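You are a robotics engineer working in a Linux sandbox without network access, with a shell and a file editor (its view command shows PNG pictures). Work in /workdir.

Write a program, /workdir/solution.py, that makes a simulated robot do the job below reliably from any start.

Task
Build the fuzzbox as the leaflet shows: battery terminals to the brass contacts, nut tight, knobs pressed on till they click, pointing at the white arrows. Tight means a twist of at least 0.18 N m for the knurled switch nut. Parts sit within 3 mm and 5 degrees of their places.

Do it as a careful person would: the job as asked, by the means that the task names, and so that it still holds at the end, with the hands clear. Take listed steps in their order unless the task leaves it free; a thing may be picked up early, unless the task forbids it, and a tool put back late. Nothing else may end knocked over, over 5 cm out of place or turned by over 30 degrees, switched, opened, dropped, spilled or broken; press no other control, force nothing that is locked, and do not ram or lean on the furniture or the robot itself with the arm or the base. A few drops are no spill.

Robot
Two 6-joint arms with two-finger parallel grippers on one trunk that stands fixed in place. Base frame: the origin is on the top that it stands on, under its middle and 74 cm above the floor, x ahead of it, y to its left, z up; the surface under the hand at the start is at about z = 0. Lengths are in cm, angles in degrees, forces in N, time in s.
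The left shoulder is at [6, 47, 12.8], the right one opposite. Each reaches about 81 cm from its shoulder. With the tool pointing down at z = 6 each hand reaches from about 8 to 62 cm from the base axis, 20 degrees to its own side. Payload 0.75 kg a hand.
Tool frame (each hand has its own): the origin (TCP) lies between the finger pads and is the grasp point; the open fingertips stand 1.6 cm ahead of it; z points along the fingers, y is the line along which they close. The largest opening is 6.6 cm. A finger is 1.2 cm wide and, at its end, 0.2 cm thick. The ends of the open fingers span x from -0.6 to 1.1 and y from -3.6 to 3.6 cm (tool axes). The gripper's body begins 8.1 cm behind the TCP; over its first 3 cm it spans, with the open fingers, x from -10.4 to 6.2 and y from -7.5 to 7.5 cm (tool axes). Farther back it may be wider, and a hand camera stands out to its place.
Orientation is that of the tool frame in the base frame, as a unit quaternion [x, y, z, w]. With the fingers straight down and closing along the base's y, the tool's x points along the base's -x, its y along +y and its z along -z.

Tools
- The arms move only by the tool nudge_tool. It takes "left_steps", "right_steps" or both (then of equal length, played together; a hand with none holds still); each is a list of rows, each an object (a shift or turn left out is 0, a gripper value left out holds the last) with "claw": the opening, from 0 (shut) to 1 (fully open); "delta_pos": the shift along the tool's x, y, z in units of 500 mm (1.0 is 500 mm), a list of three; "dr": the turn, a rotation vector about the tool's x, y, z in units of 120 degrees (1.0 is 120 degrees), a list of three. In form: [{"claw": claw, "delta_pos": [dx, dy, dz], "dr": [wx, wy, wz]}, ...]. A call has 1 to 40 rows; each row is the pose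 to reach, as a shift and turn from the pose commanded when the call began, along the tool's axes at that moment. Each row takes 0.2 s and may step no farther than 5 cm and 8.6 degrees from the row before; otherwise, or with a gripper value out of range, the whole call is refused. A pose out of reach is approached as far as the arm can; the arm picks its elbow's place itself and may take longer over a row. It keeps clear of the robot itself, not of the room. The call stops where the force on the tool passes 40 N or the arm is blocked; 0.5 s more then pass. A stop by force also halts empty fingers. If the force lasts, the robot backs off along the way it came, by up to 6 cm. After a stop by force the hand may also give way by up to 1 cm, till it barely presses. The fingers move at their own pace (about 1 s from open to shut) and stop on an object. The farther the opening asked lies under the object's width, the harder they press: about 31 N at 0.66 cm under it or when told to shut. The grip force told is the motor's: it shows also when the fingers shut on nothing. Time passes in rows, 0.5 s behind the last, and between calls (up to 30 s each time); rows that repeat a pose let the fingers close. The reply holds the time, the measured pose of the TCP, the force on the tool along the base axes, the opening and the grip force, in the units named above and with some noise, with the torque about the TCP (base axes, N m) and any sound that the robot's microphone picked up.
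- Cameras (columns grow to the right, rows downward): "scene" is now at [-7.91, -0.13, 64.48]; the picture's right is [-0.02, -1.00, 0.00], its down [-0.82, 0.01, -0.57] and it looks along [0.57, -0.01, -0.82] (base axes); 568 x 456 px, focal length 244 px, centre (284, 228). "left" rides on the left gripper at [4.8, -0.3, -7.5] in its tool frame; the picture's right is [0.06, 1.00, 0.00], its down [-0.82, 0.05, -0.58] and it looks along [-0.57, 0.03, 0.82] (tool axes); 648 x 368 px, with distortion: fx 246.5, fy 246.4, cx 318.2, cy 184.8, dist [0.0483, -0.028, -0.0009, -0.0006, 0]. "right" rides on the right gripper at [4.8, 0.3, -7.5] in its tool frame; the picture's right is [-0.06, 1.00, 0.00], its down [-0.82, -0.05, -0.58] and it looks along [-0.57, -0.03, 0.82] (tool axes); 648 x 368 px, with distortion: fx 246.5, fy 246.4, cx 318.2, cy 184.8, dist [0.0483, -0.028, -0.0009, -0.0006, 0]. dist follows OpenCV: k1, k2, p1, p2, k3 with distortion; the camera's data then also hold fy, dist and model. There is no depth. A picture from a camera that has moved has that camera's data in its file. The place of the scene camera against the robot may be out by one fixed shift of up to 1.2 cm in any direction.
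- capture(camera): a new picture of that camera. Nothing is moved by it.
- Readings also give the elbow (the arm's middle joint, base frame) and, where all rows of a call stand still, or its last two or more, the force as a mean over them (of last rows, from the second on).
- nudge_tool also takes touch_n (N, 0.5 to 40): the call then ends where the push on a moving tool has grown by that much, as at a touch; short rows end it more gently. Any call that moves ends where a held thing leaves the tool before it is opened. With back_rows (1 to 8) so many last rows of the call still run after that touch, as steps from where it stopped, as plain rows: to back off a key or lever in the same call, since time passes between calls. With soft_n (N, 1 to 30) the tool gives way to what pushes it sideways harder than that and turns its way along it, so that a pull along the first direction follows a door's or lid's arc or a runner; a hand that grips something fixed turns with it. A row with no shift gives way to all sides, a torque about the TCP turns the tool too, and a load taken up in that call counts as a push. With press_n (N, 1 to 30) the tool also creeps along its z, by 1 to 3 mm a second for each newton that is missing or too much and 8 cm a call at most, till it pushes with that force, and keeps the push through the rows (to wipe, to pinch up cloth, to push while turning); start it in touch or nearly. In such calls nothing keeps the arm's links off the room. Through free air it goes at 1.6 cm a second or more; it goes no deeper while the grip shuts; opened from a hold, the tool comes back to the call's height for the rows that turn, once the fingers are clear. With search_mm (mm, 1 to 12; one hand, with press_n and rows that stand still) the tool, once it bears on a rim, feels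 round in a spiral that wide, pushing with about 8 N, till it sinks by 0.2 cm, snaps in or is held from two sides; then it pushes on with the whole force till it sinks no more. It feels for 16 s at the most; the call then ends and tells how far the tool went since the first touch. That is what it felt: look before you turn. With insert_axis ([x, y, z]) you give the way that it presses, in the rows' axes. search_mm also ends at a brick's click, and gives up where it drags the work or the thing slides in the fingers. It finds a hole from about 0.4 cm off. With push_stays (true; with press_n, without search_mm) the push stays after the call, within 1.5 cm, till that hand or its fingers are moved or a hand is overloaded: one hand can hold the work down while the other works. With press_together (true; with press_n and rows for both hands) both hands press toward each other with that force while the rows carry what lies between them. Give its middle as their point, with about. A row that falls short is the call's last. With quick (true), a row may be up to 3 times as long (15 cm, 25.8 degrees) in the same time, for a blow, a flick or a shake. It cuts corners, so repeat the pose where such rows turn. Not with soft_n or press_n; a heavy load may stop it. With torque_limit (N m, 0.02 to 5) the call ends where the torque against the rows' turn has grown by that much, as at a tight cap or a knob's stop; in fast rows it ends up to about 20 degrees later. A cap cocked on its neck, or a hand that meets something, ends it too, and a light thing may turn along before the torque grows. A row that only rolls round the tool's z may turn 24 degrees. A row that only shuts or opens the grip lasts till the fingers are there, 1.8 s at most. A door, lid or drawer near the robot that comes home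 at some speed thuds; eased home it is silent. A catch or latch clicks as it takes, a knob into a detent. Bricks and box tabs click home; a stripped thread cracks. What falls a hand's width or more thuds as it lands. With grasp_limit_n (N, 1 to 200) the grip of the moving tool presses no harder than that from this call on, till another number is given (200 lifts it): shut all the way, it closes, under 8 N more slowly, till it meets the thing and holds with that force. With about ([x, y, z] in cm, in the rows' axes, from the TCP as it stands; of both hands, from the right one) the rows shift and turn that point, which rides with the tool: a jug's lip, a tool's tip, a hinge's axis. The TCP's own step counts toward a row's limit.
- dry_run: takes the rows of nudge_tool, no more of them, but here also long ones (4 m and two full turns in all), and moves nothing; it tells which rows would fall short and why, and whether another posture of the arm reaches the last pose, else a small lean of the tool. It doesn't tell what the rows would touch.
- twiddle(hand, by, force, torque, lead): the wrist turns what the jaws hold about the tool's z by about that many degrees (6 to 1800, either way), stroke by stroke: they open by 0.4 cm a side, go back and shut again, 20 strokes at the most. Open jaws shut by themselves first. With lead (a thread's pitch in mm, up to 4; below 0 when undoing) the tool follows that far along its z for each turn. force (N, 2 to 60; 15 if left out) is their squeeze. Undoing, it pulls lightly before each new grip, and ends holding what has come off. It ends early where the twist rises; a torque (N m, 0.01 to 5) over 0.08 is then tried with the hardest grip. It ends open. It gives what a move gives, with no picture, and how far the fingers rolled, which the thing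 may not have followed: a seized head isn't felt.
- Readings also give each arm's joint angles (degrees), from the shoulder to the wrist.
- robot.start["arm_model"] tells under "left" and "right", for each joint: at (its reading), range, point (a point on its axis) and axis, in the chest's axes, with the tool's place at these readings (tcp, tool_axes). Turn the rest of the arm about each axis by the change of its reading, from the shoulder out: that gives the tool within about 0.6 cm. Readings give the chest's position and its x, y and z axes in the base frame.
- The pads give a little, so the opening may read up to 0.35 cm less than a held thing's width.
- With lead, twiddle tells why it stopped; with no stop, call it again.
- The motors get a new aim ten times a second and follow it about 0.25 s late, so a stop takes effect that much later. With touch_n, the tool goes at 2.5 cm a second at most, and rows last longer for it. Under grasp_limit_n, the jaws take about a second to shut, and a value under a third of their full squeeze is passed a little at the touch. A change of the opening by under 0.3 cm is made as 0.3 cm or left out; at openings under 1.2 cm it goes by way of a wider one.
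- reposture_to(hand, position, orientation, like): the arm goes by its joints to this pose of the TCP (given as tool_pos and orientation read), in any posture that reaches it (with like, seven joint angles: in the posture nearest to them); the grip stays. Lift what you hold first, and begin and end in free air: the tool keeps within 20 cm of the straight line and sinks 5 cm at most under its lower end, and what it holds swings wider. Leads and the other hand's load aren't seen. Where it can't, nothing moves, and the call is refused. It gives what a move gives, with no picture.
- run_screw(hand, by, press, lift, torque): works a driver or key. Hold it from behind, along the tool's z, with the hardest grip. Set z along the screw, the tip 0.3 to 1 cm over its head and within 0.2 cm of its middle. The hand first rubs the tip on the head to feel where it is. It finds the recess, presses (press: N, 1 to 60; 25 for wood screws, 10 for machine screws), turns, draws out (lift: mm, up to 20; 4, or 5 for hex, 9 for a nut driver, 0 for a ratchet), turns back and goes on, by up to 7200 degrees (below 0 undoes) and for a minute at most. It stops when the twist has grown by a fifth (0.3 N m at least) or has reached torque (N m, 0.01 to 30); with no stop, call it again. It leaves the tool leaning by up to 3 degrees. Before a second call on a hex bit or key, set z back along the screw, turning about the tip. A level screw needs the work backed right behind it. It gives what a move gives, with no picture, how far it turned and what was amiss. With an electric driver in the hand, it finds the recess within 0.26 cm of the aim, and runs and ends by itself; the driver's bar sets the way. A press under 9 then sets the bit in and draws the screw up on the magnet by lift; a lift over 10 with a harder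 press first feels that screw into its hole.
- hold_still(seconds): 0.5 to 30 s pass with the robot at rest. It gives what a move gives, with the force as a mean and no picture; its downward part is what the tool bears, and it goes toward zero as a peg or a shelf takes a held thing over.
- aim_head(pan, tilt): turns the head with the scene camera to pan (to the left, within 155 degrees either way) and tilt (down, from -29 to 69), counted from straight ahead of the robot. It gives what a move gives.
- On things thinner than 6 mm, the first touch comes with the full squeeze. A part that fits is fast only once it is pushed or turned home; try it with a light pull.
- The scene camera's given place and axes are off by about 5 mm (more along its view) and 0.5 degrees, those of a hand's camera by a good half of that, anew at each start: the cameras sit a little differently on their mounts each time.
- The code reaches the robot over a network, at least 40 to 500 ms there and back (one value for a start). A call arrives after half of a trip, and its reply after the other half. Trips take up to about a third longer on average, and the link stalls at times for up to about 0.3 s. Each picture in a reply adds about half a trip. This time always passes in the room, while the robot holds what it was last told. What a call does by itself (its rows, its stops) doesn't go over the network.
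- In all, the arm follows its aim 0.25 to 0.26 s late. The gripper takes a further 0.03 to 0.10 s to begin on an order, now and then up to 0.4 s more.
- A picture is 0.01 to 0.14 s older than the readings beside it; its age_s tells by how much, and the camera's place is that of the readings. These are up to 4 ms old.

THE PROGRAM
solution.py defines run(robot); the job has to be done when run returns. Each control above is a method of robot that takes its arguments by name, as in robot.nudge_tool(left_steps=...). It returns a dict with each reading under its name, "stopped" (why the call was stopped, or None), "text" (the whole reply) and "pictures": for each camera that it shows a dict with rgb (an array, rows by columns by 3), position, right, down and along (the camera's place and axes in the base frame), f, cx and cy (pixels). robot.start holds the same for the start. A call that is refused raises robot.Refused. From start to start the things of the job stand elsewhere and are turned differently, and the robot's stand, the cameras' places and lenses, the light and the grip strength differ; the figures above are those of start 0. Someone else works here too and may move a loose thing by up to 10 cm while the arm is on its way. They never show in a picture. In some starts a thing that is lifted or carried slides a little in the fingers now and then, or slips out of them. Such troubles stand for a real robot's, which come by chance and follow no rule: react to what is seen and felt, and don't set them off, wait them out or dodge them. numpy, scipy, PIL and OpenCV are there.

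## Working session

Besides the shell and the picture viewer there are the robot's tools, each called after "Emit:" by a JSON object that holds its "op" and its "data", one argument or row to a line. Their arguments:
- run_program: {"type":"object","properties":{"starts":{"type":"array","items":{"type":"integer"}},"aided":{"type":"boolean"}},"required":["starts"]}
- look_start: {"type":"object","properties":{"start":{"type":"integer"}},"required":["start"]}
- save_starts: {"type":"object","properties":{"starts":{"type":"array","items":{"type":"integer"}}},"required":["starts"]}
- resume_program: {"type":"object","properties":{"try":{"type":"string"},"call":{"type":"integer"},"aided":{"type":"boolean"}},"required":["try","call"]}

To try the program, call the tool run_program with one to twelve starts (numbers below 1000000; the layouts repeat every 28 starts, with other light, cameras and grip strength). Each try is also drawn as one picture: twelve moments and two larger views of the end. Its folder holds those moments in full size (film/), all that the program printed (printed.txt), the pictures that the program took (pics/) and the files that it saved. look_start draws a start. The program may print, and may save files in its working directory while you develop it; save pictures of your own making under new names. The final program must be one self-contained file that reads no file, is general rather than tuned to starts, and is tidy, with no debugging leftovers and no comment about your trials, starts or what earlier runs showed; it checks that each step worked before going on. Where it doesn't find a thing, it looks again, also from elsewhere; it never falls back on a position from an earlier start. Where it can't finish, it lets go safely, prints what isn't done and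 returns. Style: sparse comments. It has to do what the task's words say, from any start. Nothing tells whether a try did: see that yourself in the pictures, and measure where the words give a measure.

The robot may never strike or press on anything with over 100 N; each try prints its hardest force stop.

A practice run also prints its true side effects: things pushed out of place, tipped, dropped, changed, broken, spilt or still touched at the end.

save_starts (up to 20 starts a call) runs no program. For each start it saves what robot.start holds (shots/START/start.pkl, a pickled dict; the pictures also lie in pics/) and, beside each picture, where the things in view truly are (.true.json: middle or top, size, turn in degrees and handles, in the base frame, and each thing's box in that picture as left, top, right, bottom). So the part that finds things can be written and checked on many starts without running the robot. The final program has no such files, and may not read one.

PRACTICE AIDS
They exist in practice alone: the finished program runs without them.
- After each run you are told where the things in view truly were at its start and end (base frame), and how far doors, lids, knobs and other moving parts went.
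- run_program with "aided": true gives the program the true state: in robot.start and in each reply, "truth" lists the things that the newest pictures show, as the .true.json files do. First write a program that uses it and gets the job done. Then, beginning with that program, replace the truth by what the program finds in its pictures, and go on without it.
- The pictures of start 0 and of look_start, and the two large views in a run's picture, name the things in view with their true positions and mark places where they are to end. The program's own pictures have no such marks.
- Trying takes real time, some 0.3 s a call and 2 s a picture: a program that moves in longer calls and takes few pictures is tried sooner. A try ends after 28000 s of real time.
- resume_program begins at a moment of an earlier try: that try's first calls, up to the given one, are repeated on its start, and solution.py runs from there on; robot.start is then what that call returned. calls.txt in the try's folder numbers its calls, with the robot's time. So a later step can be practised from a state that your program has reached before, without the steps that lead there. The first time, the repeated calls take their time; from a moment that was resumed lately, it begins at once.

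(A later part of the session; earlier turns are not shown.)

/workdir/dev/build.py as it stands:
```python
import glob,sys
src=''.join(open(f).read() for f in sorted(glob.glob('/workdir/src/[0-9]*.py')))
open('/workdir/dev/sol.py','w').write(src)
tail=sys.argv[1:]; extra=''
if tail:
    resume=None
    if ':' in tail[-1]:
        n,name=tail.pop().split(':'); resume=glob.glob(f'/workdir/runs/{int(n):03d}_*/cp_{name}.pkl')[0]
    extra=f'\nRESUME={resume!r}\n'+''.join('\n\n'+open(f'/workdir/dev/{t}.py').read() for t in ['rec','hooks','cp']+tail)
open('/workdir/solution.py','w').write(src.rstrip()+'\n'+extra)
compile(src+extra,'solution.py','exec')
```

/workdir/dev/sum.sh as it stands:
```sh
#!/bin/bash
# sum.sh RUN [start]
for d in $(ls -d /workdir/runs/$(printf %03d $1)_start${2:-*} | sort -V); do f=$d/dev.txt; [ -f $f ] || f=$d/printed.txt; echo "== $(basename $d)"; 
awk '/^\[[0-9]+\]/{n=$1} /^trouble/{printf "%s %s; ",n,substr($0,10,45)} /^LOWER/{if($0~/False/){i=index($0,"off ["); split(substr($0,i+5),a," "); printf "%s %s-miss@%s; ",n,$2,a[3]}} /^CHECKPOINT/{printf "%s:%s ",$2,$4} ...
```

```bash
cd /workdir && cat src/3_vision.py src/3b_plan.py src/4_belief.py
```

```text
# ---------------------------------------------------------------- pictures

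def sample(image, uv):
    grid = uv.astype(np.float32).reshape(len(uv), -1, 2)
    values = cv2.remap(image, grid[..., 0], grid[..., 1], cv2.INTER_LINEAR, borderMode=cv2.BORDER_REPLICATE)
    return values.reshape(*uv.shape[:-1], -1)


def fill_hull(mask, uv):
    cv2.fillConvexPoly(mask, cv2.convexHull(np.round(uv).astype(np.int32)), 1)


def camera_pose(picture):
    axes = np.array([picture["right"], picture["down"], picture["along"]]).T
    return pose(picture["position"], Rotation.from_matrix(axes).as_matrix())


class View:
    def __init__(self, picture):
        self.image = picture["rgb"].astype(np.float32)
        self.tone = tone(cv2.GaussianBlur(self.image, (0, 0), .7))
        self.focal = np.array([picture["f"], picture.get("fy", picture["f"])])
        self.centre = np.array([picture["cx"], picture["cy"]])
        self.distortion = np.array(picture.get("dist", np.zeros(5)), float)
        self.T = camera_pose(picture)
        self.free = np.ones(self.image.shape[:2], bool)

    def pixels(self, points):
        u, v = np.moveaxis(points[..., :2] / np.maximum(points[..., 2:], .3), -1, 0)
        k1, k2, p1, p2, k3 = self.distortion
        r2 = np.minimum(u * u + v * v, 3)
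        radial = 1 + r2 * (k1 + r2 * (k2 + r2 * k3))
        return self.centre + self.focal * np.stack([u * radial + 2 * p1 * u * v + p2 * (r2 + 2 * u * u),
                                                    v * radial + 2 * p2 * u * v + p1 * (r2 + 2 * v * v)], -1)

    def project(self, points):
        return self.pixels(apply(inv(self.T), points))

    def rays(self, uv):
        K = np.array([[self.focal[0], 0, self.centre[0]], [0, self.focal[1], self.centre[1]], [0, 0, 1]])
        xy = cv2.undistortPoints(np.array(uv, float).reshape(-1, 1, 2), K, self.distortion).reshape(-1, 2)
        return np.c_[xy, np.ones(len(xy))] @ self.T[:3, :3].T

    def on_level(self, uv, z):
        rays = self.rays(uv)
        return self.T[:3, 3] + rays * (z - self.T[2, 3]) / np.minimum(rays[:, 2:], -1e-3)

    def shows(self, uv):
        size = np.array(self.free.shape[::-1])
        i = np.clip(np.round(uv).astype(int), 0, size - 1)
        return ((uv > 3) & (uv < size - 4)).all(-1) & self.free[i[..., 1], i[..., 0]]

    def hide_fingers(self, hand, opening):
        mask = np.zeros(self.free.shape, np.uint8)
        for side in (1, -1):
            wedge = finger_section(side, opening, 1.7) + finger_section(side, opening, -4.6)
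            root = [(x, side * y, z) for x, z in ((1.8, -2.4), (-2.4, -4.6)) for y in (opening / 2 + .7, 12)]
            for corners in (wedge, root):
                fill_hull(mask, self.project(apply(hand, corners)))
        self.free = cv2.dilate(mask, np.ones((9, 9), np.uint8)) == 0


class Edges:
    """The edge points of a model that a view should show, with the colour step across each."""

    def __init__(self, view, model, T, others, spacing=2.5):
        eye, to_camera = view.T[:3, 3], inv(view.T) @ T
        solids = [solid for solid in model if solid.edges]
        outlines = [solid.outline(apply(inv(T), eye)) for solid in solids]
        points, tangents = (np.vstack(column) for column in zip(*outlines))
        own = np.repeat([solid.paint for solid in solids], [len(p) for p, _ in outlines])
        seen = apply(to_camera, points)
        uv = view.pixels(seen)
        along = view.pixels(seen + .01 * tangents @ to_camera[:3, :3].T) - uv
        index = np.flatnonzero((seen[:, 2] > 2) & view.shows(uv) & (norm(along) * seen[:, 2] > .002 * view.focal[0]))

        world = apply(T, points[index])
        depth, rays = norm(world - eye), unit(world - eye)
        across = unit(np.cross(rays, tangents[index] @ T[:3, :3].T))
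        probes = rays + np.array([-2.4, -.6, .6, 2.4])[:, None, None] / view.focal[0] * across
        hit, paint = (a.reshape(4, -1) for a in cast([(model, T), *others], eye, probes.reshape(-1, 3)))
        paint[np.isinf(hit)] = PAINT["mat"]
        a, b, nearest = paint[1], paint[2], hit[1:3].min(0)
        step = TONE[b] - TONE[a]
        weights = step / (TONE_VAR[a] + TONE_VAR[b])
        contrast = (weights * step).sum(1)
        shiny = (a == PAINT["mirror"]) != (b == PAINT["mirror"])
        keep = np.flatnonzero((paint[0] == a) & (paint[3] == b) & ((contrast > 1.4) | shiny) & (abs(nearest - depth) < .3)
                              & ((a == own[index]) | (b == own[index])))
        cells = np.round(uv[index[keep]] / spacing).astype(int) @ [1, 1000] + (a[keep] * 30 + b[keep]) * 10 ** 6
        keep = keep[np.unique(cells, return_index=True)[1]]

        self.view, self.index = view, index[keep]
        self.points, self.uv = points[self.index], uv[self.index]
        self.weights, self.shiny = weights[keep] / np.maximum(contrast[keep, None], 1), shiny[keep]
        normals = unit(along[self.index] @ [[0, 1], [-1, 0]])
        outward = ((view.project(world[keep] + .01 * across[keep]) - self.uv) * normals).sum(1)
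        self.normals = normals * np.sign(outward)[:, None]

    def rise(self, steps):
        """How much of the expected colour step there is; at a mirror's rim any step counts."""
        return np.where(self.shiny[:, None], 1.2 * norm(steps), (steps * self.weights[:, None]).sum(2))

    def profiles(self, image, uv, reach):
        offsets = np.arange(-reach, reach + .25, .5)
        line = uv[:, None] + offsets[:, None] * self.normals[:, None]
        sideways = (self.normals @ [[0, 1], [-1, 0]])[:, None]
        return offsets, sum(sample(image, line + k * sideways) for k in (-1, 0, 1)) / 3

    def measure(self, reach):
        """How far along its normal each edge lies in the picture, and whether it is there at all."""
        offsets, tones = self.profiles(self.view.tone, self.uv, reach + 1.5)
        rise, offsets = self.rise(tones[:, 6:] - tones[:, :-6]), offsets[3:-3]
        peaks = np.zeros_like(rise)
        peaks[:, 1:-1] = rise[:, 1:-1] * (rise[:, 1:-1] >= rise[:, :-2]) * (rise[:, 1:-1] > rise[:, 2:])
        best = np.argmax(np.minimum(peaks, .9) * np.exp(-.5 * (offsets / reach) ** 2), 1)
        shift = offsets[best]
        for _ in range(2):
            _, colours = self.profiles(self.view.image, self.uv + shift[:, None] * self.normals, 2.25)
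            before = colours[:, :2].mean(1)
            jump = colours[:, -2:].mean(1) - before
            past = ((colours.mean(1) - before) * jump).sum(1) / np.maximum((jump * jump).sum(1), 1)
            shift = shift + np.clip(5 * (.5 - past), -1, 1)
        clear = (peaks[np.arange(len(best)), best] > .2) & (norm(jump) > 10)
        return shift, clear & self.view.shows(self.uv + shift[:, None] * self.normals)

    def linearise(self, T):
        to_camera = inv(self.view.T) @ T
        seen = apply(to_camera, self.points)
        uv = self.view.pixels(seen)
        slope = np.stack([((self.view.pixels(seen + .01 * axis) - uv) * self.normals).sum(1) / .01
                          for axis in to_camera[:3, :3].T], 1)
        return ((uv - self.uv) * self.normals).sum(1), np.c_[slope, np.cross(self.points, slope) * RAD]


class Fit:
    """The pose of a model that best fits a view's edges and a prior pose with covariance."""

    def __init__(self, view, model, prior, covariance, others=(), turns=None):
        self.T, self.info = prior, np.zeros((6, 6))
        self.count = self.share = self.merit = self.surprise = 0
        stiffness = np.linalg.inv(covariance)
        edges = Edges(view, model, prior, others, spacing=5)
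        if len(edges.uv) < 6:
            return
        slope = edges.linearise(prior)[1]
        doubt = np.sqrt(np.percentile(((slope @ covariance) * slope).sum(1), 80))
        if turns is None:
            step = min(10, 5 / RAD / (np.ptp(edges.uv, axis=0).max() / 2))
            count = int(2.5 * np.sqrt(covariance[5, 5]) / step + .5)
            turns = step * np.arange(-count, count + 1)
        if doubt > 1.5 or len(turns) > 1:
            self.search(view, model, others, stiffness, np.clip(3 * doubt, 8, 90), turns)
        for reach in (6, 4, 2.5, 2.5):
            edges = Edges(view, model, self.T, others)
            if len(edges.uv) < 8:
                return
            shift, clear = edges.measure(reach)
            for scale in np.maximum(1.3 * reach / np.array([1, 2, 3, 3]), 1.7):
                now, slope = edges.linearise(self.T)
                miss = shift - now
                weight = clear * np.maximum(1 - (miss / scale) ** 2, 0) ** 2
                weight *= 4 / max(1, weight.sum() / 40)
                info = slope.T @ (slope * weight[:, None])
                pull = slope.T @ (weight * miss) - stiffness @ gap(prior, self.T)
                self.T = bump(self.T, np.linalg.solve(info + stiffness, pull))
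        self.edges, self.found, self.info = edges, clear & (abs(miss) < 1.2), info
        self.count, self.share, self.merit = self.found.sum(), self.found.mean(), (self.found - .4).sum()
        step = gap(prior, self.T)
        self.surprise = np.sqrt(step @ stiffness @ step)

    def search(self, view, model, others, stiffness, reach, turns):
        steps = 2. * np.arange(-(reach // 2), reach // 2 + 1)
        shifts = np.stack(np.meshgrid(steps, steps), -1).reshape(-1, 2)
        soft, prior, best = cv2.GaussianBlur(view.tone, (0, 0), 1), self.T, -1
        for turn in turns:
            T = prior @ flat(yaw=turn)
            edges = Edges(view, model, T, others, spacing=5)
            if len(edges.uv) < 6:
                continue
            uv, across = edges.uv[:, None] + shifts, 2 * edges.normals[:, None]
            rise = edges.rise(sample(soft, uv + across) - sample(soft, uv - across))
            score = (np.clip(rise, -.1, .6) * view.shows(uv)).mean(0) * (1 - .15 * (norm(shifts) / reach) ** 2)
            if score.max() > best:
                best, slope = score.max(), edges.linearise(T)[1]
                weighted = slope.T * 4 / len(slope)
                pull = weighted @ edges.normals @ shifts[score.argmax()]
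                self.T = bump(T, np.linalg.solve(weighted @ slope + stiffness, pull))


class Plan:
    """A view laid out as seen from above, in which things are told apart by colour and size."""

    CELL, CORNER, SHAPE = .2, np.array([2., -46.]), (300, 480)

    def __init__(self, view, level):
        cells = np.moveaxis(np.indices(self.SHAPE), 0, -1)
        points = np.dstack([self.CORNER + self.CELL * cells, np.full(self.SHAPE, level)])
        seen = apply(inv(view.T), points)
        uv = view.pixels(seen)
        self.shown = view.shows(uv) & (seen[..., 2] > .5 * norm(seen))
        tones = tone(cv2.GaussianBlur(sample(view.image, uv), (0, 0), .6))
        bluish = self.shown & (tones[..., 1] < -.2) & (tones[..., 2] < .2) & (tones[..., 0] > 3.8)
        if bluish.sum() > 500:
            tones += TONE[PAINT["mat"]] - np.median(tones[bluish], 0)
        self.light, self.warm, self.green = np.moveaxis(tones, -1, 0)
        matted = self.shown & (abs(self.warm - TONE[PAINT["mat"], 1]) < .24) & (abs(self.green - .05) < .14)
        self.mat = np.zeros(self.SHAPE, np.uint8)
        pieces = [piece for piece in self.pieces(matted, 5) if len(piece) > 1000]
        if pieces:
            fill_hull(self.mat, np.vstack(pieces)[:, ::-1])
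        around = cv2.medianBlur(np.clip(40 * self.light, 0, 255).astype(np.uint8), 41) / 40
        self.light = self.light - around
        self.dark = (self.light < -.4) & (self.warm > -.45)
        self.odd = (cv2.erode(self.mat, np.ones((5, 5), np.uint8)) > 0) & (~matted | self.dark)

    @staticmethod
    def pieces(mask, least_width=2, join=1):
        mask = cv2.morphologyEx(mask.astype(np.uint8), cv2.MORPH_CLOSE, np.ones((join, join), np.uint8))
        count, labels = cv2.connectedComponents(cv2.morphologyEx(mask, cv2.MORPH_OPEN, np.ones((least_width,) * 2)))
        return [np.argwhere(labels == i) for i in range(1, count)]

    def patches(self, name):
        coloured = {"cover": (self.warm > .9) & (self.green < .27),
                    "battery": (self.warm > .4) & (self.green > .28),
                    "circuit board": (self.warm < .3) & (self.green > .35)}
        if name in coloured:
            return self.pieces(coloured[name] & self.shown, 3, 7)
        taken = np.zeros(self.SHAPE, np.uint8)
        for other in coloured:
            for cells in self.patches(other):
                if len(cells) > 100:
                    fill_hull(taken, cells[:, ::-1])
        mask = self.odd | self.dark & (name == "knob")
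        return self.pieces(mask & self.shown & (cv2.dilate(taken, np.ones((7, 7), np.uint8)) == 0), 4, 5)

    def spots(self, name, far_edge=np.inf):
        """Middle and long direction of each patch that may be the named thing, likeliest first."""
        area, spots = {"base": 100, "cover": 110, "circuit board": 45, "battery": 10, "nut": 8, "knob": 4}[name], []
        for cells in self.patches(name):
            xy = self.CORNER + self.CELL * cells
            middle, (width, length), angle = cv2.minAreaRect(xy.astype(np.float32))
            misfit = abs(np.log(len(cells) * self.CELL ** 2 / area))
            if name in ("nut", "knob"):
                at = tuple(cells.T)
                misfit += max(0, abs(np.log((length + .2) / (width + .2))) - .4) + .6 * (1 - self.mat[at].mean())
                misfit += 2 * (np.median(self.warm[at]) > .3)
                misfit += .8 * ((np.percentile(self.light[at], 20) < -.27) != (name == "knob"))
            if misfit < 1.3 and middle[0] < far_edge:
                spots.append((misfit, np.array(middle), angle + 90 * (length > width)))
        return [spot[1:] for spot in sorted(spots, key=lambda spot: spot[0])]

    def far_edge(self):
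        return self.CORNER[0] + self.CELL * np.flatnonzero(self.mat.sum(1) > 50).max(initial=0)


# ---------------------------------------------------------------- estimation

FULLY_OPEN = 6.6


class Frame:
    """A pose with its derivative by the filter's state."""

    def __init__(self, T, slope):
        self.T, self.slope = T, slope

    def __matmul__(self, other):
        return Frame(self.T @ other.T, adjoint(other.T) @ self.slope + other.slope)

    def inverse(self):
        T = inv(self.T)
        return Frame(T, -adjoint(T) @ self.slope)


class Belief:
    SIZE = 120
    MODEL_ERROR = spread(.015, .015, .03, .15, .15, .1)

    def __init__(self):
        self.x, self.P, self.used = np.zeros(self.SIZE), np.zeros((self.SIZE, self.SIZE)), 0

    def add(self, covariance):
        slot = slice(self.used, self.used + 6)
        self.used += 6
        self.reset(slot, covariance)
        return slot

    def reset(self, slot, covariance):
        self.x[slot], self.P[slot], self.P[:, slot] = 0, 0, 0
        self.P[slot, slot] = covariance

    def fade(self, slot, keep, sigmas):
        self.x[slot] *= keep
        self.P[slot] *= keep[:, None]
        self.P[:, slot] *= keep
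        self.P[slot, slot] += np.diag((1 - keep ** 2) * sigmas ** 2)

    def frame(self, T, slot):
        return Frame(bump(T, self.x[slot]), np.eye(self.SIZE)[slot])

    def covariance(self, frame):
        return frame.slope @ self.P @ frame.slope.T + spread(.004, .004, .004, .03, .03, .03)

    def update(self, frame, step, info):
        """Takes in a fit that moved a frame by step, with the information that its picture gave."""
        S = self.covariance(frame)
        soften = np.linalg.inv(np.eye(6) + info @ self.MODEL_ERROR)
        pull, info = soften @ (info @ step + np.linalg.solve(S, step)), soften @ info
        cross = self.P @ frame.slope.T
        gain = cross @ np.linalg.inv(np.eye(6) + info @ S)
        self.x += gain @ pull
        self.P -= gain @ info @ cross.T
        self.P = (self.P + self.P.T) / 2


class Part:
    """A thing whose pose is kept against its parent: the room, a hand or the base."""

    def __init__(self, belief, name, model, size, grip=None, seat=None, entry=0., slack=0.):
        """grip: where the pads take it; seat: its place on the base; entry, slack: how far above that it can catch."""
        self.belief, self.name, self.model, self.size = belief, name, model, np.array(size, float)
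        self.grip, self.seat, self.entry, self.slack = grip, seat, entry, slack
        self.round, self.long = size[0] == size[1], size[0] > 10
        self.opening = min(FULLY_OPEN, size[1] + 1.3)
        self.origin, self.mounted = None, False
        self.slot, self.parent, self.local = belief.add(np.zeros((6, 6))), None, None

    def put(self, local, covariance, parent=None):
        self.parent, self.local = parent, local
        self.belief.reset(self.slot, covariance)

    def loosen(self, covariance):
        self.belief.P[self.slot, self.slot] += covariance

    def turn(self, angle):
        self.belief.x[self.slot][5] += angle

    def frame(self):
        own = self.belief.frame(self.local, self.slot)
        return own if self.parent is None else self.parent.frame() @ own

    @property
    def T(self):
        return self.frame().T

    @property
    def relative(self):
        return bump(self.local, self.belief.x[self.slot])

    def corners(self):
        x, y, z = self.size
        return apply(self.T, oblong(-x / 2, x / 2, -y / 2, y / 2, 0) + oblong(-x / 2, x / 2, -y / 2, y / 2, z))

    def distance(self, points):
        local = apply(inv(self.T), points) - [0, 0, self.size[2] / 2]
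        if self.round:
            local[:, 0], local[:, 1] = norm(local[:, :2]), 0
        outside = abs(local) - self.size / 2
        return norm(np.maximum(outside, 0)) + np.minimum(outside.max(1), 0)
```

```bash
cd /workdir && python3 dev/build.py full
```

```text
(no output)
```

Emit:
{"op": "run_program", "data": {
  "starts": [0,1,2,6,7,8,9,10,11,12,13,16]
}}

```text
start 0: the program ran to its end; ended at 529 s after 341 calls; force stops 0; side effects: none; picture: runs/024_start0/film.png
truly, at the start (base frame, cm): yellow pedal battery middle [43.2, 20.1, 2.0], turned 105.0 degrees; fuzz circuit board middle [26.5, -17.0, 3.6], turned -90.0 degrees; orange pedal cover middle [16.6, 15.5, 2.4], turned -64.0 degrees; knurled switch nut middle [36.3, 12.4, 1.7], turned -55.0 degrees; black pedal knob middle [37.5, -2.0, 2.0], turned -65.0 degrees; black pedal knob middle [34.6, -7.4, 2.0], turned 103.0 degrees; black pedal knob middle [41.5, -15.0, 2.0], turned -137.0 degrees; pedal base middle [27.5, 4.0, 4.1], turned -90.0 degrees; pedal parts board middle [34.0, 4.0, 1.1], turned -90.0 degrees; fuzzbox leaflet middle [59.8, -1.9, 13.3], turned -90.0 degrees; teal t-shirt middle [59.2, -34.8, 4.4], its own corners (two of the hem, then the upper outer ends) [[49.8, -35.6, 0.3], [60.2, -32.9, 0.2], [51.1, -47.6, 1.2], [52.3, -28.8, 0.1]], the middle of its top edge [70.2, -38.0, 0.5], 12% lying open
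truly, at the end (base frame, cm): fuzz circuit board middle [27.6, 5.9, 5.0], turned -92.0 degrees; orange pedal cover middle [27.6, 3.9, 3.4], turned -91.0 degrees; knurled switch nut middle [27.4, -1.6, 5.7], turned -162.0 degrees; black pedal knob middle [27.7, 9.6, 6.1], turned -93.0 degrees; black pedal knob middle [27.6, 6.2, 6.1], turned -89.0 degrees; black pedal knob middle [27.5, 2.8, 6.1], turned -88.0 degrees; teal t-shirt middle [59.2, -34.8, 4.4], its own corners (two of the hem, then the upper outer ends) [[49.8, -35.6, 0.3], [60.2, -32.9, 0.2], [51.1, -47.6, 1.2], [52.3, -28.8, 0.1]], the middle of its top edge [70.2, -38.0, 0.5], 12% lying open; pedal base middle [27.5, 4.0, 4.1], turned -91.0 degrees; pedal parts board middle [34.0, 4.0, 1.1], turned -90.0 degrees

start 1: the program ran to its end; ended at 531 s after 416 calls; force stops 0; side effects: none; picture: runs/024_start1/film.png
truly, at the start (base frame, cm): yellow pedal battery middle [39.9, 26.5, 2.0], turned -142.0 degrees; fuzz circuit board middle [26.5, -17.0, 3.6], turned -90.0 degrees; orange pedal cover middle [18.7, 16.2, 2.7], turned 180.0 degrees; knurled switch nut middle [35.6, 12.8, 1.7], turned 75.0 degrees; black pedal knob middle [42.5, -5.5, 2.0], turned -44.0 degrees; black pedal knob middle [37.5, -7.8, 2.0], turned -105.0 degrees; black pedal knob middle [39.3, -15.6, 2.0], turned -121.0 degrees; pedal base middle [27.5, 4.0, 4.1], turned -90.0 degrees; pedal parts board middle [34.0, 4.0, 1.1], turned -90.0 degrees; fuzzbox leaflet middle [60.3, 7.3, 13.3], turned -90.0 degrees
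truly, at the end (base frame, cm): fuzz circuit board middle [26.3, 5.1, 5.0], turned -99.0 degrees; orange pedal cover middle [25.9, 3.3, 3.4], turned -99.0 degrees; knurled switch nut middle [25.1, -2.2, 5.7], turned -37.0 degrees; black pedal knob middle [26.9, 8.8, 6.1], turned -98.0 degrees; black pedal knob middle [26.3, 5.4, 6.1], turned -99.0 degrees; black pedal knob middle [25.8, 2.1, 6.1], turned -99.0 degrees; teal t-shirt middle [59.2, -34.8, 4.4], its own corners (two of the hem, then the upper outer ends) [[49.8, -35.6, 0.3], [60.2, -32.9, 0.2], [51.1, -47.6, 1.2], [52.3, -28.8, 0.1]], the middle of its top edge [70.2, -38.0, 0.5], 12% lying open; pedal base middle [26.0, 3.3, 4.1], turned -99.0 degrees; pedal parts board middle [34.0, 4.0, 1.1], turned -90.0 degrees; fuzzbox leaflet middle [60.3, 7.3, 13.3], turned -90.0 degrees

start 2: the program ran to its end; ended at 645 s after 386 calls; force stops 0; side effects: none; picture: runs/024_start2/film.png
truly, at the start (base frame, cm): yellow pedal battery middle [37.3, 16.5, 2.0], turned 153.0 degrees; fuzz circuit board middle [26.5, -17.0, 3.6], turned -90.0 degrees; orange pedal cover middle [38.5, 28.7, 2.8], turned -20.0 degrees; knurled switch nut middle [43.3, 13.2, 1.7], turned -92.0 degrees; black pedal knob middle [35.2, -2.0, 2.0], turned -49.0 degrees; black pedal knob middle [40.2, -6.1, 2.0], turned -24.0 degrees; black pedal knob middle [43.5, -12.2, 2.0], turned 140.0 degrees; pedal base middle [27.5, 4.0, 4.1], turned -90.0 degrees; pedal parts board middle [34.0, 4.0, 1.1], turned -90.0 degrees; fuzzbox leaflet middle [59.2, 1.8, 13.3], turned -91.0 degrees; teal t-shirt middle [59.2, -34.8, 4.4], its own corners (two of the hem, then the upper outer ends) [[49.8, -35.6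, 0.3], [60.2, -32.9, 0.2], [51.1, -47.6, 1.2], [52.3, -28.8, 0.1]], the middle of its top edge [70.2, -38.0, 0.5], 12% lying open
truly, at the end (base frame, cm): fuzz circuit board middle [27.2, 6.0, 5.0], turned -94.0 degrees; orange pedal cover middle [27.1, 4.1, 3.4], turned -94.0 degrees; knurled switch nut middle [26.7, -1.5, 5.7], turned -56.0 degrees; black pedal knob middle [27.5, 9.7, 6.1], turned -95.0 degrees; black pedal knob middle [27.3, 6.3, 6.1], turned -94.0 degrees; black pedal knob middle [27.0, 2.9, 6.1], turned -92.0 degrees; teal t-shirt middle [59.2, -34.8, 4.4], its own corners (two of the hem, then the upper outer ends) [[49.8, -35.6, 0.3], [60.2, -32.9, 0.2], [51.1, -47.6, 1.2], [52.3, -28.8, 0.1]], the middle of its top edge [70.2, -38.0, 0.5], 12% lying open; pedal base middle [27.1, 4.1, 4.1], turned -94.0 degrees; pedal parts board middle [34.0, 4.0, 1.1], turned -90.0 degrees
stopped in row 3 (right hand): the h

start 6: the program ran to its end; ended at 453 s after 334 calls; force stops 0; side effects: none; picture: runs/024_start6/film.png
truly, at the start (base frame, cm): yellow pedal battery middle [34.9, 27.3, 2.0], turned 15.0 degrees; fuzz circuit board middle [26.5, -17.0, 3.6], turned -90.0 degrees; orange pedal cover middle [27.5, 24.5, 2.8], turned -94.0 degrees; knurled switch nut middle [40.4, 12.9, 1.7], turned 79.0 degrees; black pedal knob middle [37.5, -2.0, 2.0], turned -65.0 degrees; black pedal knob middle [42.2, -7.8, 2.0], turned -28.0 degrees; black pedal knob middle [40.3, -15.6, 2.0], turned 36.0 degrees; pedal base middle [27.5, 4.0, 4.1], turned -90.0 degrees; pedal parts board middle [34.0, 4.0, 1.1], turned -90.0 degrees; fuzzbox leaflet middle [60.5, -0.4, 13.3], turned -90.0 degrees; teal t-shirt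 middle [59.2, -34.8, 4.4], its own corners (two of the hem, then the upper outer ends) [[49.8, -35.6, 0.3], [60.2, -32.9, 0.2], [51.1, -47.6, 1.2], [52.3, -28.8, 0.1]], the middle of its top edge [70.2, -38.0, 0.5], 12% lying open
truly, at the end (base frame, cm): fuzz circuit board middle [27.3, 5.8, 5.0], turned -91.0 degrees; orange pedal cover middle [27.4, 4.0, 3.4], turned -91.0 degrees; knurled switch nut middle [27.3, -1.6, 5.7], turned 26.0 degrees; black pedal knob middle [27.4, 9.5, 6.1], turned -90.0 degrees; black pedal knob middle [27.3, 6.1, 6.1], turned -91.0 degrees; black pedal knob middle [27.3, 2.7, 6.1], turned -93.0 degrees; teal t-shirt middle [59.2, -34.8, 4.4], its own corners (two of the hem, then the upper outer ends) [[49.8, -35.6, 0.3], [60.2, -32.9, 0.2], [51.1, -47.6, 1.2], [52.3, -28.8, 0.1]], the middle of its top edge [70.2, -38.0, 0.5], 12% lying open; pedal base middle [27.4, 4.0, 4.1], turned -91.0 degrees; pedal parts board middle [34.0, 4.0, 1.1], turned -90.0 degrees

start 7: the program ran to its end; ended at 523 s after 335 calls; force stops 0; side effects: none; picture: runs/024_start7/film.png
truly, at the start (base frame, cm): yellow pedal battery middle [34.8, 22.0, 2.0], turned 152.0 degrees; fuzz circuit board middle [26.5, -17.0, 3.6], turned -90.0 degrees; orange pedal cover middle [37.3, 30.9, 2.8], turned 165.0 degrees; knurled switch nut middle [37.2, 13.6, 1.7], turned -78.0 degrees; black pedal knob middle [43.2, -5.3, 2.0], turned 102.0 degrees; black pedal knob middle [42.7, -12.2, 2.0], turned 61.0 degrees; black pedal knob middle [35.1, -16.5, 2.0], turned 116.0 degrees; pedal base middle [27.5, 4.0, 4.1], turned -90.0 degrees; pedal parts board middle [34.0, 4.0, 1.1], turned -90.0 degrees; fuzzbox leaflet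 middle [59.8, 5.5, 13.3], turned -90.0 degrees; teal t-shirt middle [59.2, -34.8, 4.4], its own corners (two of the hem, then the upper outer ends) [[49.8, -35.6, 0.3], [60.2, -32.9, 0.2], [51.1, -47.6, 1.2], [52.3, -28.8, 0.1]], the middle of its top edge [70.2, -38.0, 0.5], 12% lying open
truly, at the end (base frame, cm): fuzz circuit board middle [27.0, 34.3, 4.8], turned -54.0 degrees; orange pedal cover middle [28.0, 32.7, 3.3], turned -54.0 degrees; knurled switch nut middle [31.3, 28.3, 5.7], turned -103.0 degrees; black pedal knob middle [24.8, 37.3, 5.8], turned -55.0 degrees; black pedal knob middle [42.7, -12.1, 2.0], turned 61.0 degrees; black pedal knob middle [35.1, -16.4, 2.0], turned 116.0 degrees; pedal base middle [28.0, 32.7, 3.9], turned -54.0 degrees; pedal parts board middle [34.1, 4.1, 1.1], turned -90.0 degrees; teal t-shirt middle [59.2, -34.8, 4.4], its own corners (two of the hem, then the upper outer ends) [[49.8, -35.6, 0.3], [60.2, -32.9, 0.2], [51.1, -47.6, 1.2], [52.3, -28.8, 0.1]], the middle of its top edge [70.2, -38.0, 0.5], 12% lying open; fuzzbox leaflet middle [59.8, 5.5, 13.3], turned -90.0 degrees
EXC <run_path>.Trouble: gave up
the knob doesn't click; the right hand can't get to look at ; the left arm can't reach [43. -6.  5; the left arm can't reach [43. -6.  5; the left arm can't reach [43. -6.  5; the knob has moved; the left arm can't reach [43. -6.  5; the left arm can't reach [43. -6.  5; the left arm can't reach [43

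start 8: the program ran to its end; ended at 593 s after 336 calls; force stops 0; side effects: none; picture: runs/024_start8/film.png
truly, at the start (base frame, cm): yellow pedal battery middle [37.7, 28.4, 2.0], turned 34.0 degrees; fuzz circuit board middle [26.5, -17.0, 3.6], turned -90.0 degrees; orange pedal cover middle [27.3, 18.5, 2.8], turned 172.0 degrees; knurled switch nut middle [42.1, 11.7, 1.7], turned 25.0 degrees; black pedal knob middle [40.1, -3.9, 2.0], turned -25.0 degrees; black pedal knob middle [37.5, -7.8, 2.0], turned -105.0 degrees; black pedal knob middle [41.5, -13.9, 2.0], turned -71.0 degrees; pedal base middle [27.5, 4.0, 4.1], turned -90.0 degrees; pedal parts board middle [34.0, 4.0, 1.1], turned -90.0 degrees; fuzzbox leaflet middle [59.0, 1.8, 13.3], turned -90.0 degrees
truly, at the end (base frame, cm): fuzz circuit board middle [27.5, 5.9, 5.0], turned -91.0 degrees; orange pedal cover middle [27.5, 4.1, 3.4], turned -91.0 degrees; knurled switch nut middle [27.3, -1.5, 5.7], turned -19.0 degrees; black pedal knob middle [27.6, 9.6, 6.1], turned -90.0 degrees; black pedal knob middle [27.5, 6.2, 6.1], turned -92.0 degrees; black pedal knob middle [27.5, 2.8, 6.1], turned -92.0 degrees; teal t-shirt middle [59.2, -34.7, 4.4], its own corners (two of the hem, then the upper outer ends) [[49.8, -35.5, 0.3], [60.2, -32.9, 0.2], [51.1, -47.6, 1.2], [52.3, -28.8, 0.1]], the middle of its top edge [70.2, -37.9, 0.5], 12% lying open; pedal base middle [27.4, 4.1, 4.1], turned -91.0 degrees; pedal parts board middle [34.0, 4.0, 1.1], turned -90.0 degrees
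the knob is not between the fingers

start 9: the program ran to its end; ended at 491 s after 330 calls; force stops 0; side effects: none; picture: runs/024_start9/film.png
truly, at the start (base frame, cm): yellow pedal battery middle [39.3, 27.8, 2.0], turned -36.0 degrees; fuzz circuit board middle [26.5, -17.0, 3.6], turned -90.0 degrees; orange pedal cover middle [27.5, 24.5, 2.8], turned -94.0 degrees; knurled switch nut middle [37.4, 21.8, 1.7], turned 117.0 degrees; black pedal knob middle [37.5, -2.0, 2.0], turned -65.0 degrees; black pedal knob middle [34.8, -6.1, 2.0], turned -87.0 degrees; black pedal knob middle [37.9, -11.7, 2.0], turned 77.0 degrees; pedal base middle [27.5, 4.0, 4.1], turned -90.0 degrees; pedal parts board middle [34.0, 4.0, 1.1], turned -90.0 degrees; fuzzbox leaflet middle [59.7, 2.8, 13.3], turned -88.0 degrees; teal t-shirt middle [59.2, -34.8, 4.4], its own corners (two of the hem, then the upper outer ends) [[49.8, -35.6, 0.3], [60.2, -32.9, 0.2], [51.1, -47.6, 1.2], [52.3, -28.8, 0.1]], the middle of its top edge [70.2, -38.0, 0.5], 12% lying open
truly, at the end (base frame, cm): fuzz circuit board middle [27.6, 6.1, 5.0], turned -91.0 degrees; orange pedal cover middle [27.5, 4.2, 3.4], turned -91.0 degrees; knurled switch nut middle [27.4, -1.5, 5.7], turned 20.0 degrees; black pedal knob middle [27.6, 9.8, 6.1], turned -92.0 degrees; black pedal knob middle [27.6, 6.4, 6.1], turned -92.0 degrees; black pedal knob middle [27.5, 3.0, 6.1], turned -88.0 degrees; teal t-shirt middle [59.2, -34.8, 4.4], its own corners (two of the hem, then the upper outer ends) [[49.8, -35.6, 0.3], [60.2, -32.9, 0.2], [51.1, -47.6, 1.2], [52.3, -28.8, 0.1]], the middle of its top edge [70.2, -38.0, 0.5], 12% lying open; pedal base middle [27.5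, 4.1, 4.1], turned -91.0 degrees; pedal parts board middle [34.0, 4.0, 1.1], turned -90.0 degrees

start 10: the program ran to its end; ended at 582 s after 429 calls; force stops 0; side effects: none; picture: runs/024_start10/film.png
truly, at the start (base frame, cm): yellow pedal battery middle [42.1, 14.5, 2.0], turned -114.0 degrees; fuzz circuit board middle [26.5, -17.0, 3.6], turned -90.0 degrees; orange pedal cover middle [22.2, 19.1, 2.8], turned -5.0 degrees; knurled switch nut middle [35.3, 11.8, 1.7], turned -167.0 degrees; black pedal knob middle [39.3, -3.3, 2.0], turned 112.0 degrees; black pedal knob middle [43.2, -5.3, 2.0], turned 175.0 degrees; black pedal knob middle [42.3, -15.9, 2.0], turned 78.0 degrees; pedal base middle [27.5, 4.0, 4.1], turned -90.0 degrees; pedal parts board middle [34.0, 4.0, 1.1], turned -90.0 degrees; fuzzbox leaflet middle [59.6, 0.8, 13.3], turned -93.0 degrees; teal t-shirt middle [59.2, -34.8, 4.4], its own corners (two of the hem, then the upper outer ends) [[49.8, -35.6, 0.3], [60.2, -32.9, 0.2], [51.1, -47.6, 1.2], [52.3, -28.8, 0.1]], the middle of its top edge [70.2, -38.0, 0.5], 12% lying open
truly, at the end (base frame, cm): fuzz circuit board middle [27.4, 6.0, 5.0], turned -92.0 degrees; orange pedal cover middle [27.4, 4.0, 3.4], turned -92.0 degrees; knurled switch nut middle [27.1, -1.5, 5.7], turned 103.0 degrees; black pedal knob middle [27.6, 9.7, 6.1], turned -87.0 degrees; black pedal knob middle [27.4, 6.3, 6.1], turned -90.0 degrees; black pedal knob middle [27.3, 2.9, 6.1], turned -93.0 degrees; teal t-shirt middle [59.2, -34.8, 4.4], its own corners (two of the hem, then the upper outer ends) [[49.8, -35.6, 0.3], [60.2, -32.9, 0.2], [51.1, -47.6, 1.2], [52.3, -28.8, 0.1]], the middle of its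 top edge [70.2, -38.0, 0.5], 12% lying open; pedal base middle [27.4, 4.1, 4.1], turned -92.0 degrees; pedal parts board middle [34.0, 4.1, 1.1], turned -90.0 degrees
the right arm can't reach [27.  6.  ; the right arm can't reach [27.  6. 1; the right arm can't reach [27.  6. 1; the right arm can't reach [27.  6. 1; the right arm can't reach [27.  6. 1; the knob has moved; the knob is not where it was

start 11: the program ran to its end; ended at 448 s after 325 calls; force stops 0; side effects: none; picture: runs/024_start11/film.png
truly, at the start (base frame, cm): yellow pedal battery middle [43.2, 16.8, 2.0], turned -64.0 degrees; fuzz circuit board middle [26.5, -17.0, 3.6], turned -90.0 degrees; orange pedal cover middle [35.5, 29.5, 2.8], turned -29.0 degrees; knurled switch nut middle [38.5, 10.0, 1.7], turned -90.0 degrees; black pedal knob middle [43.3, -2.5, 2.0], turned -74.0 degrees; black pedal knob middle [42.5, -8.1, 2.0], turned -168.0 degrees; black pedal knob middle [37.5, -13.6, 2.0], turned -50.0 degrees; pedal base middle [27.5, 4.0, 4.1], turned -90.0 degrees; pedal parts board middle [34.0, 4.0, 1.1], turned -90.0 degrees; fuzzbox leaflet middle [58.5, 4.0, 13.3], turned -90.0 degrees; teal t-shirt middle [59.2, -34.8, 4.4], its own corners (two of the hem, then the upper outer ends) [[49.8, -35.6, 0.3], [60.2, -32.9, 0.2], [51.1, -47.6, 1.2], [52.3, -28.8, 0.1]], the middle of its top edge [70.2, -38.0, 0.5], 12% lying open
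truly, at the end (base frame, cm): fuzz circuit board middle [27.7, 5.9, 5.0], turned -90.0 degrees; orange pedal cover middle [27.7, 4.1, 3.4], turned -90.0 degrees; knurled switch nut middle [27.6, -1.5, 5.7], turned -152.0 degrees; black pedal knob middle [27.7, 9.6, 6.1], turned -92.0 degrees; black pedal knob middle [27.7, 6.2, 6.1], turned -89.0 degrees; black pedal knob middle [27.7, 2.8, 6.1], turned -90.0 degrees; teal t-shirt middle [59.2, -34.8, 4.4], its own corners (two of the hem, then the upper outer ends) [[49.8, -35.6, 0.3], [60.2, -32.9, 0.2], [51.1, -47.6, 1.2], [52.3, -28.8, 0.1]], the middle of its top edge [70.2, -38.0, 0.5], 12% lying open; pedal base middle [27.6, 4.1, 4.1], turned -90.0 degrees; pedal parts board middle [34.0, 4.0, 1.1], turned -90.0 degrees; fuzzbox leaflet middle [58.5, 4.0, 13.3], turned -90.0 degrees

start 12: the program ran to its end; ended at 715 s after 374 calls; force stops 0; side effects: none; picture: runs/024_start12/film.png
truly, at the start (base frame, cm): yellow pedal battery middle [41.5, 17.3, 2.0], turned 110.0 degrees; fuzz circuit board middle [26.5, -17.0, 3.6], turned -90.0 degrees; orange pedal cover middle [24.7, 19.1, 2.8], turned -169.0 degrees; knurled switch nut middle [38.5, 10.0, 1.7], turned -90.0 degrees; black pedal knob middle [40.9, -3.4, 2.0], turned 127.0 degrees; black pedal knob middle [38.8, -10.1, 2.0], turned 175.0 degrees; black pedal knob middle [40.3, -15.8, 2.0], turned -123.0 degrees; pedal base middle [27.5, 4.0, 4.1], turned -90.0 degrees; pedal parts board middle [34.0, 4.0, 1.1], turned -90.0 degrees; fuzzbox leaflet middle [59.3, 6.5, 13.3], turned -88.0 degrees
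truly, at the end (base frame, cm): orange pedal cover middle [26.6, 10.9, 3.4], turned -84.0 degrees; knurled switch nut middle [27.2, 5.3, 5.7], turned -137.0 degrees; black pedal knob middle [26.0, 16.4, 6.1], turned -85.0 degrees; black pedal knob middle [26.4, 13.0, 6.1], turned -82.0 degrees; black pedal knob middle [26.7, 9.6, 6.1], turned -82.0 degrees; pedal base middle [26.6, 10.9, 4.1], turned -84.0 degrees; teal t-shirt middle [59.2, -34.8, 4.4], its own corners (two of the hem, then the upper outer ends) [[49.8, -35.6, 0.3], [60.2, -32.9, 0.2], [51.1, -47.6, 1.2], [52.3, -28.8, 0.1]], the middle of its top edge [70.2, -38.0, 0.5], 12% lying open; pedal parts board middle [34.1, 4.1, 1.1], turned -90.0 degrees; fuzzbox leaflet middle [59.3, 6.5, 13.3], turned -88.0 degrees
EXC <run_path>.Trouble: gave up
the right arm can't reach [27. 10. 1; the right arm can't reach [27. 10. 1; the right arm can't reach [27.  7. 1; the knob doesn't click; stopped in row 7 (left hand): the he; the knob is not in sight; the knob is not in sight

start 13: the program ran to its end; ended at 563 s after 349 calls; force stops 0; side effects: none; picture: runs/024_start13/film.png
truly, at the start (base frame, cm): yellow pedal battery middle [38.4, 16.8, 2.0], turned 163.0 degrees; fuzz circuit board middle [21.5, -17.0, 3.6], turned -90.0 degrees; orange pedal cover middle [29.2, 26.7, 2.8], turned 175.0 degrees; knurled switch nut middle [29.6, 10.5, 1.7], turned 130.0 degrees; black pedal knob middle [35.8, -3.0, 2.0], turned 121.0 degrees; black pedal knob middle [32.5, -7.8, 2.0], turned -105.0 degrees; black pedal knob middle [37.6, -11.2, 2.0], turned 7.0 degrees; pedal base middle [22.5, 4.0, 4.1], turned -90.0 degrees; pedal parts board middle [29.0, 4.0, 1.1],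 turned -90.0 degrees; fuzzbox leaflet middle [53.8, 3.3, 13.3], turned -90.0 degrees
truly, at the end (base frame, cm): fuzz circuit board middle [22.1, 5.7, 5.0], turned -94.0 degrees; orange pedal cover middle [22.0, 3.7, 3.4], turned -94.0 degrees; knurled switch nut middle [21.6, -1.8, 5.7], turned 15.0 degrees; black pedal knob middle [22.4, 9.4, 6.1], turned -92.0 degrees; black pedal knob middle [22.1, 6.0, 6.1], turned -95.0 degrees; black pedal knob middle [21.9, 2.6, 6.1], turned -94.0 degrees; teal t-shirt middle [54.2, -34.8, 4.4], its own corners (two of the hem, then the upper outer ends) [[44.8, -35.5, 0.3], [55.2, -32.9, 0.2], [46.1, -47.6, 1.2], [47.3, -28.8, 0.1]], the middle of its top edge [65.2, -38.0, 0.5], 12% lying open; pedal parts board middle [29.0, 4.0, 1.1], turned -90.0 degrees; pedal base middle [22.0, 3.8, 4.1], turned -94.0 degrees; fuzzbox leaflet middle [53.8, 3.3, 13.3], turned -90.0 degrees; rubber stamp middle [42.0, 77.0, 17.2], turned -90.0 degrees
the right arm can't reach [23.  9. 1; the right arm can't reach [23.  9. 1; the right arm can't reach [23.  9. 1; the right arm can't reach [23.  9. 1

start 16: the program ran to its end; ended at 595 s after 388 calls; force stops 0; side effects: none; picture: runs/024_start16/film.png
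truly, at the start (base frame, cm): yellow pedal battery middle [39.7, 28.5, 2.0], turned -114.0 degrees; fuzz circuit board middle [26.5, -17.0, 3.6], turned -90.0 degrees; orange pedal cover middle [18.7, 14.0, 2.5], turned 88.0 degrees; knurled switch nut middle [42.7, 17.2, 1.7], turned 163.0 degrees; black pedal knob middle [37.5, -2.0, 2.0], turned -65.0 degrees; black pedal knob middle [37.5, -7.8, 2.0], turned -105.0 degrees; black pedal knob middle [39.9, -13.2, 2.0], turned 26.0 degrees; pedal base middle [27.5, 4.0, 4.1], turned -90.0 degrees; pedal parts board middle [34.0, 4.0, 1.1], turned -90.0 degrees; fuzzbox leaflet middle [59.4, 1.2, 13.3], turned -90.0 degrees
truly, at the end (base frame, cm): fuzz circuit board middle [26.1, 6.3, 5.0], turned -82.0 degrees; orange pedal cover middle [26.4, 4.3, 3.4], turned -82.0 degrees; knurled switch nut middle [27.2, -1.2, 5.7], turned 146.0 degrees; black pedal knob middle [25.6, 10.0, 6.1], turned -82.0 degrees; black pedal knob middle [26.1, 6.6, 6.1], turned -82.0 degrees; black pedal knob middle [26.6, 3.2, 6.1], turned -83.0 degrees; teal t-shirt middle [59.2, -34.7, 4.4], its own corners (two of the hem, then the upper outer ends) [[49.8, -35.5, 0.3], [60.2, -32.9, 0.2], [51.1, -47.6, 1.2], [52.3, -28.8, 0.1]], the middle of its top edge [70.2, -37.9, 0.5], 12% lying open; pedal base middle [26.4, 4.3, 4.1], turned -82.0 degrees; pedal parts board middle [34.0, 4.0, 1.1], turned -90.0 degrees
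the cover has moved; the cover is not where it was; the knob sits badly in the hand
```

```bash
cd /workdir && dev/sum.sh 24
```

```text
== 024_start0
a:25 bat:53 cir:79 [103] cover-miss@0.31; cov:119 nut:145 turned 2231.4674074024924 twists [0, 0.24, 0.2, 0.23, 0.26, 0.25, 0.27, 0.25, 0.26, 0.26, 0.28, 0.29, 0.3, 0.34]; nut height 0.20434678835141407; tight:234 MISS knob [-0.03 -0.09  0.16 -0.37 -1.85 -1.33]; k0:274 MISS knob [0.08 0.06 0.32 0.99 0.49 2.57]; k1:305 MISS knob [ 0.02  0.04  0.1   4.07 -1.87  0.93]; k2:340 
== 024_start1
a:25 bat:51 cir:76 cov:106 nut:129 turned 2176.6549754444964 twists [0, 0.18, 0.18, 0.24, 0.25, 0.26, 0.26, 0.31, 0.25, 0.25, 0.29, 0.27, 0.28, 0.23, 0.06, 0.05, 0.09, -0.01, 0.04]; turned 2180.1859234347285 twists [0, 0.13, 0.16, 0.25, 0.12, 0.24, 0.2, 0.22, 0.22, 0.24, 0.26, 0.26, 0.26, 0.26, 0.28, 0.29, 0.33, 0.26, 0.25, 0.19, 0.2, 0.18, 0.1, -0.02]; turned 2183.4058707207396 twists [0, 0.27, 0.36, 0.38]; nut height 0.31894483700831033; tight:293 MISS knob [-0.1  -0.11  0.17 -0.52 -1.75  4.56]; MISS knob [-0.1  -0.12  0.17 -0.54 -1.73  4.57]; k0:355 MISS knob [-0.03  0.08  0.01  0.38 -1.3   0.26]; k1:388 MISS knob [ 0.06  0.13  0.1   2.33 -0.31 -1.19]; k2:415 
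== 024_start2
a:25 bat:53 cir:82 cov:110 nut:138 [206] stopped in row 3 (right hand): the held thing; turned 2184.0219068072943 twists [0, 0.26, 0.27, 0.25, 0.29, 0.29, 0.28, 0.29, 0.34, 0.31]; nut height 0.2822454846708671; tight:266 MISS knob [ 0.01  0.07  0.16  1.04 -2.56 -3.18]; k0:310 MISS knob [ 0.1   0.05  0.27  0.57 -0.79 -0.47]; k1:340 MISS knob [-0.16  0.06  0.3   0.32  0.8   2.12]; k2:385 
== 024_start6
a:25 bat:50 cir:78 cov:109 nut:136 turned 2235.542128630574 twists [0, 0.2, 0.24, 0.22, 0.22, 0.27, 0.26, 0.3, 0.24, 0.29, 0.36, 0.3]; nut height 0.33671469400467524; tight:234 MISS knob [ 0.01 -0.    0.17  0.34 -1.75  1.69]; k0:263 MISS knob [ 0.01  0.04  0.2   1.14 -1.47 -0.74]; k1:298 MISS knob [ 0.1  -0.04  0.17  0.19 -0.91 -2.05]; k2:333 
== 024_start7
a:25 [47] battery-miss@0.12; [59] battery-miss@0.54; bat:72 cir:101 cov:131 nut:156 turned 2225.941267779181 twists [0, 0.18, 0.22, 0.25, 0.28, 0.27, 0.27, 0.33, 0.32]; nut height 0.3413719970072946; tight:244 MISS knob [-0.21  0.07  0.18  0.32  0.36 -0.6 ]; [316] the knob doesn't click; [329] the right hand can't get to look at [28. 32. ; [330] the left arm can't reach [43. -6.  5.]; [330] the left arm can't reach [43. -6.  5.]; [330] the left arm can't reach [43. -6.  5.]; [331] the knob has moved; [332] the left arm can't reach [43. -6.  5.]; [332] the left arm can't reach [43. -6.  5.]; [332] the left arm can't reach [43. -6.  5.]; [333] the knob has moved; [334] the left arm can't reach [43. -6.  5.]; [334] the left arm can't reach [43. -6.  5.]; [334] the left arm can't reach [43. -6.  5.]; 
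== 024_start8
a:25 bat:57 cir:83 cov:112 nut:137 turned 2199.123558381199 twists [0, 0.24, 0.21, 0.2, 0.27, 0.27, 0.28, 0.29, 0.26, 0.33, 0.29, 0.33, 0.33]; nut height 0.30204141465579903; tight:226 [232] the knob is not between the fingers; MISS knob [ 0.14  0.08  0.3  -1.22 -1.17  1.16]; k0:271 MISS knob [ 0.04  0.04  0.12  0.6  -1.35 -0.32]; k1:302 MISS knob [ 0.12  0.05  0.17  0.54 -0.98 -0.8 ]; k2:335 
== 024_start9
a:25 bat:50 cir:76 cov:104 nut:128 turned 2207.3825415893016 twists [0, 0.07, 0.19, 0.19, 0.26, 0.26, 0.24, 0.26, 0.29, 0.28, 0.33, 0.31]; nut height 0.290661415989347; tight:218 MISS knob [-0.04 -0.06  0.14 -0.62 -1.01 -1.12]; k0:260 MISS knob [ 0.   -0.04  0.11 -0.15 -0.43 -0.67]; k1:290 MISS knob [ 0.01  0.09  0.17  2.27 -0.65  2.32]; k2:329 
== 024_start10
a:25 bat:51 cir:76 cov:107 nut:131 turned 2171.536835267452 twists [0, 0.11, 0.16, 0.17, 0.18, 0.23, 0.26, 0.22, 0.24, 0.21, 0.22, 0.25, 0.26, 0.28, 0.3, 0.34]; nut height 0.3251447154700542; tight:231 MISS knob [-0.04  0.03  0.16  2.58 -3.19  2.02]; MISS knob [-0.02  0.02  0.13  2.47 -2.44  3.75]; k0:302 [318] the right arm can't reach [27.  6.  9.]; [368] the right arm can't reach [27.  6. 11.]; [369] the right arm can't reach [27.  6. 10.]; [370] the right arm can't reach [27.  6. 10.]; [371] the right arm can't reach [27.  6. 10.]; k1:372 [375] the knob has moved; [379] the knob is not where it was; MISS knob [-0.16  0.05  0.08  1.36  1.63  0.35]; k2:428 
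== 024_start11
a:25 bat:50 cir:82 cov:112 nut:136 turned 2190.275101809672 twists [0, 0.18, 0.22, 0.23, 0.28, 0.24, 0.24, 0.26, 0.28, 0.31, 0.3]; nut height 0.29823852803355333; tight:228 MISS knob [ 0.09  0.03  0.13  0.03 -1.87 -1.37]; k0:256 MISS knob [-0.04  0.09  0.03  0.64 -1.65  0.  ]; k1:289 MISS knob [ 0.1   0.09  0.1   0.46 -1.17  0.18]; k2:324 
== 024_start12
a:25 bat:52 cir:75 cov:108 nut:136 turned 2183.261763709004 twists [0, 0.19, 0.24, 0.26, 0.25, 0.29, 0.28, 0.28, 0.32, 0.3]; nut height 0.34599401405013763; tight:229 [259] the right arm can't reach [27. 10. 12.]; [260] the right arm can't reach [27. 10. 13.]; k0:262 [295] the right arm can't reach [27.  7. 12.]; k1:299 MISS knob [ 0.04  0.19  0.31  1.24 -0.58  1.68]; [357] the knob doesn't click; [370] stopped in row 7 (left hand): the held thing ; [372] the knob is not in sight; [372] the knob is not in sight; 
== 024_start13
a:25 [49] battery-miss@0.21; bat:64 cir:96 cov:125 nut:151 turned 2171.484251811129 twists [0, -0.08, 0.19, 0.17, 0.21, 0.24, 0.25, 0.22, 0.23, 0.25, 0.25, 0.28, 0.29, 0.31, 0.3]; nut height 0.3264584052905817; tight:249 [269] knob-miss@0.22; [287] the right arm can't reach [23.  9. 11.]; [288] the right arm can't reach [23.  9. 10.]; [289] the right arm can't reach [23.  9. 11.]; [290] the right arm can't reach [23.  9. 11.]; k0:291 MISS knob [ 0.09 -0.03  0.17  0.3  -0.56 -0.77]; k1:320 MISS knob [ 0.06 -0.04  0.2  -0.    0.38  0.07]; k2:348 
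== 024_start16
a:25 bat:51 cir:75 [80] the cover has moved; [83] the cover is not where it was; cov:116 nut:142 turned 2177.8690255226297 twists [0, 0.19, 0.23, 0.28, 0.27, 0.29, 0.26, 0.32, 0.3]; nut height 0.28095121548907986; tight:240 [279] the knob sits badly in the hand; MISS knob [-0.05 -0.03  0.29  0.09  0.99  0.78]; k0:314 MISS knob [ 0.07  0.05  0.24  0.57 -1.14  0.13]; k1:351 MISS knob [ 0.03 -0.01  0.19  0.56 -0.67 -1.63]; k2:387 
```

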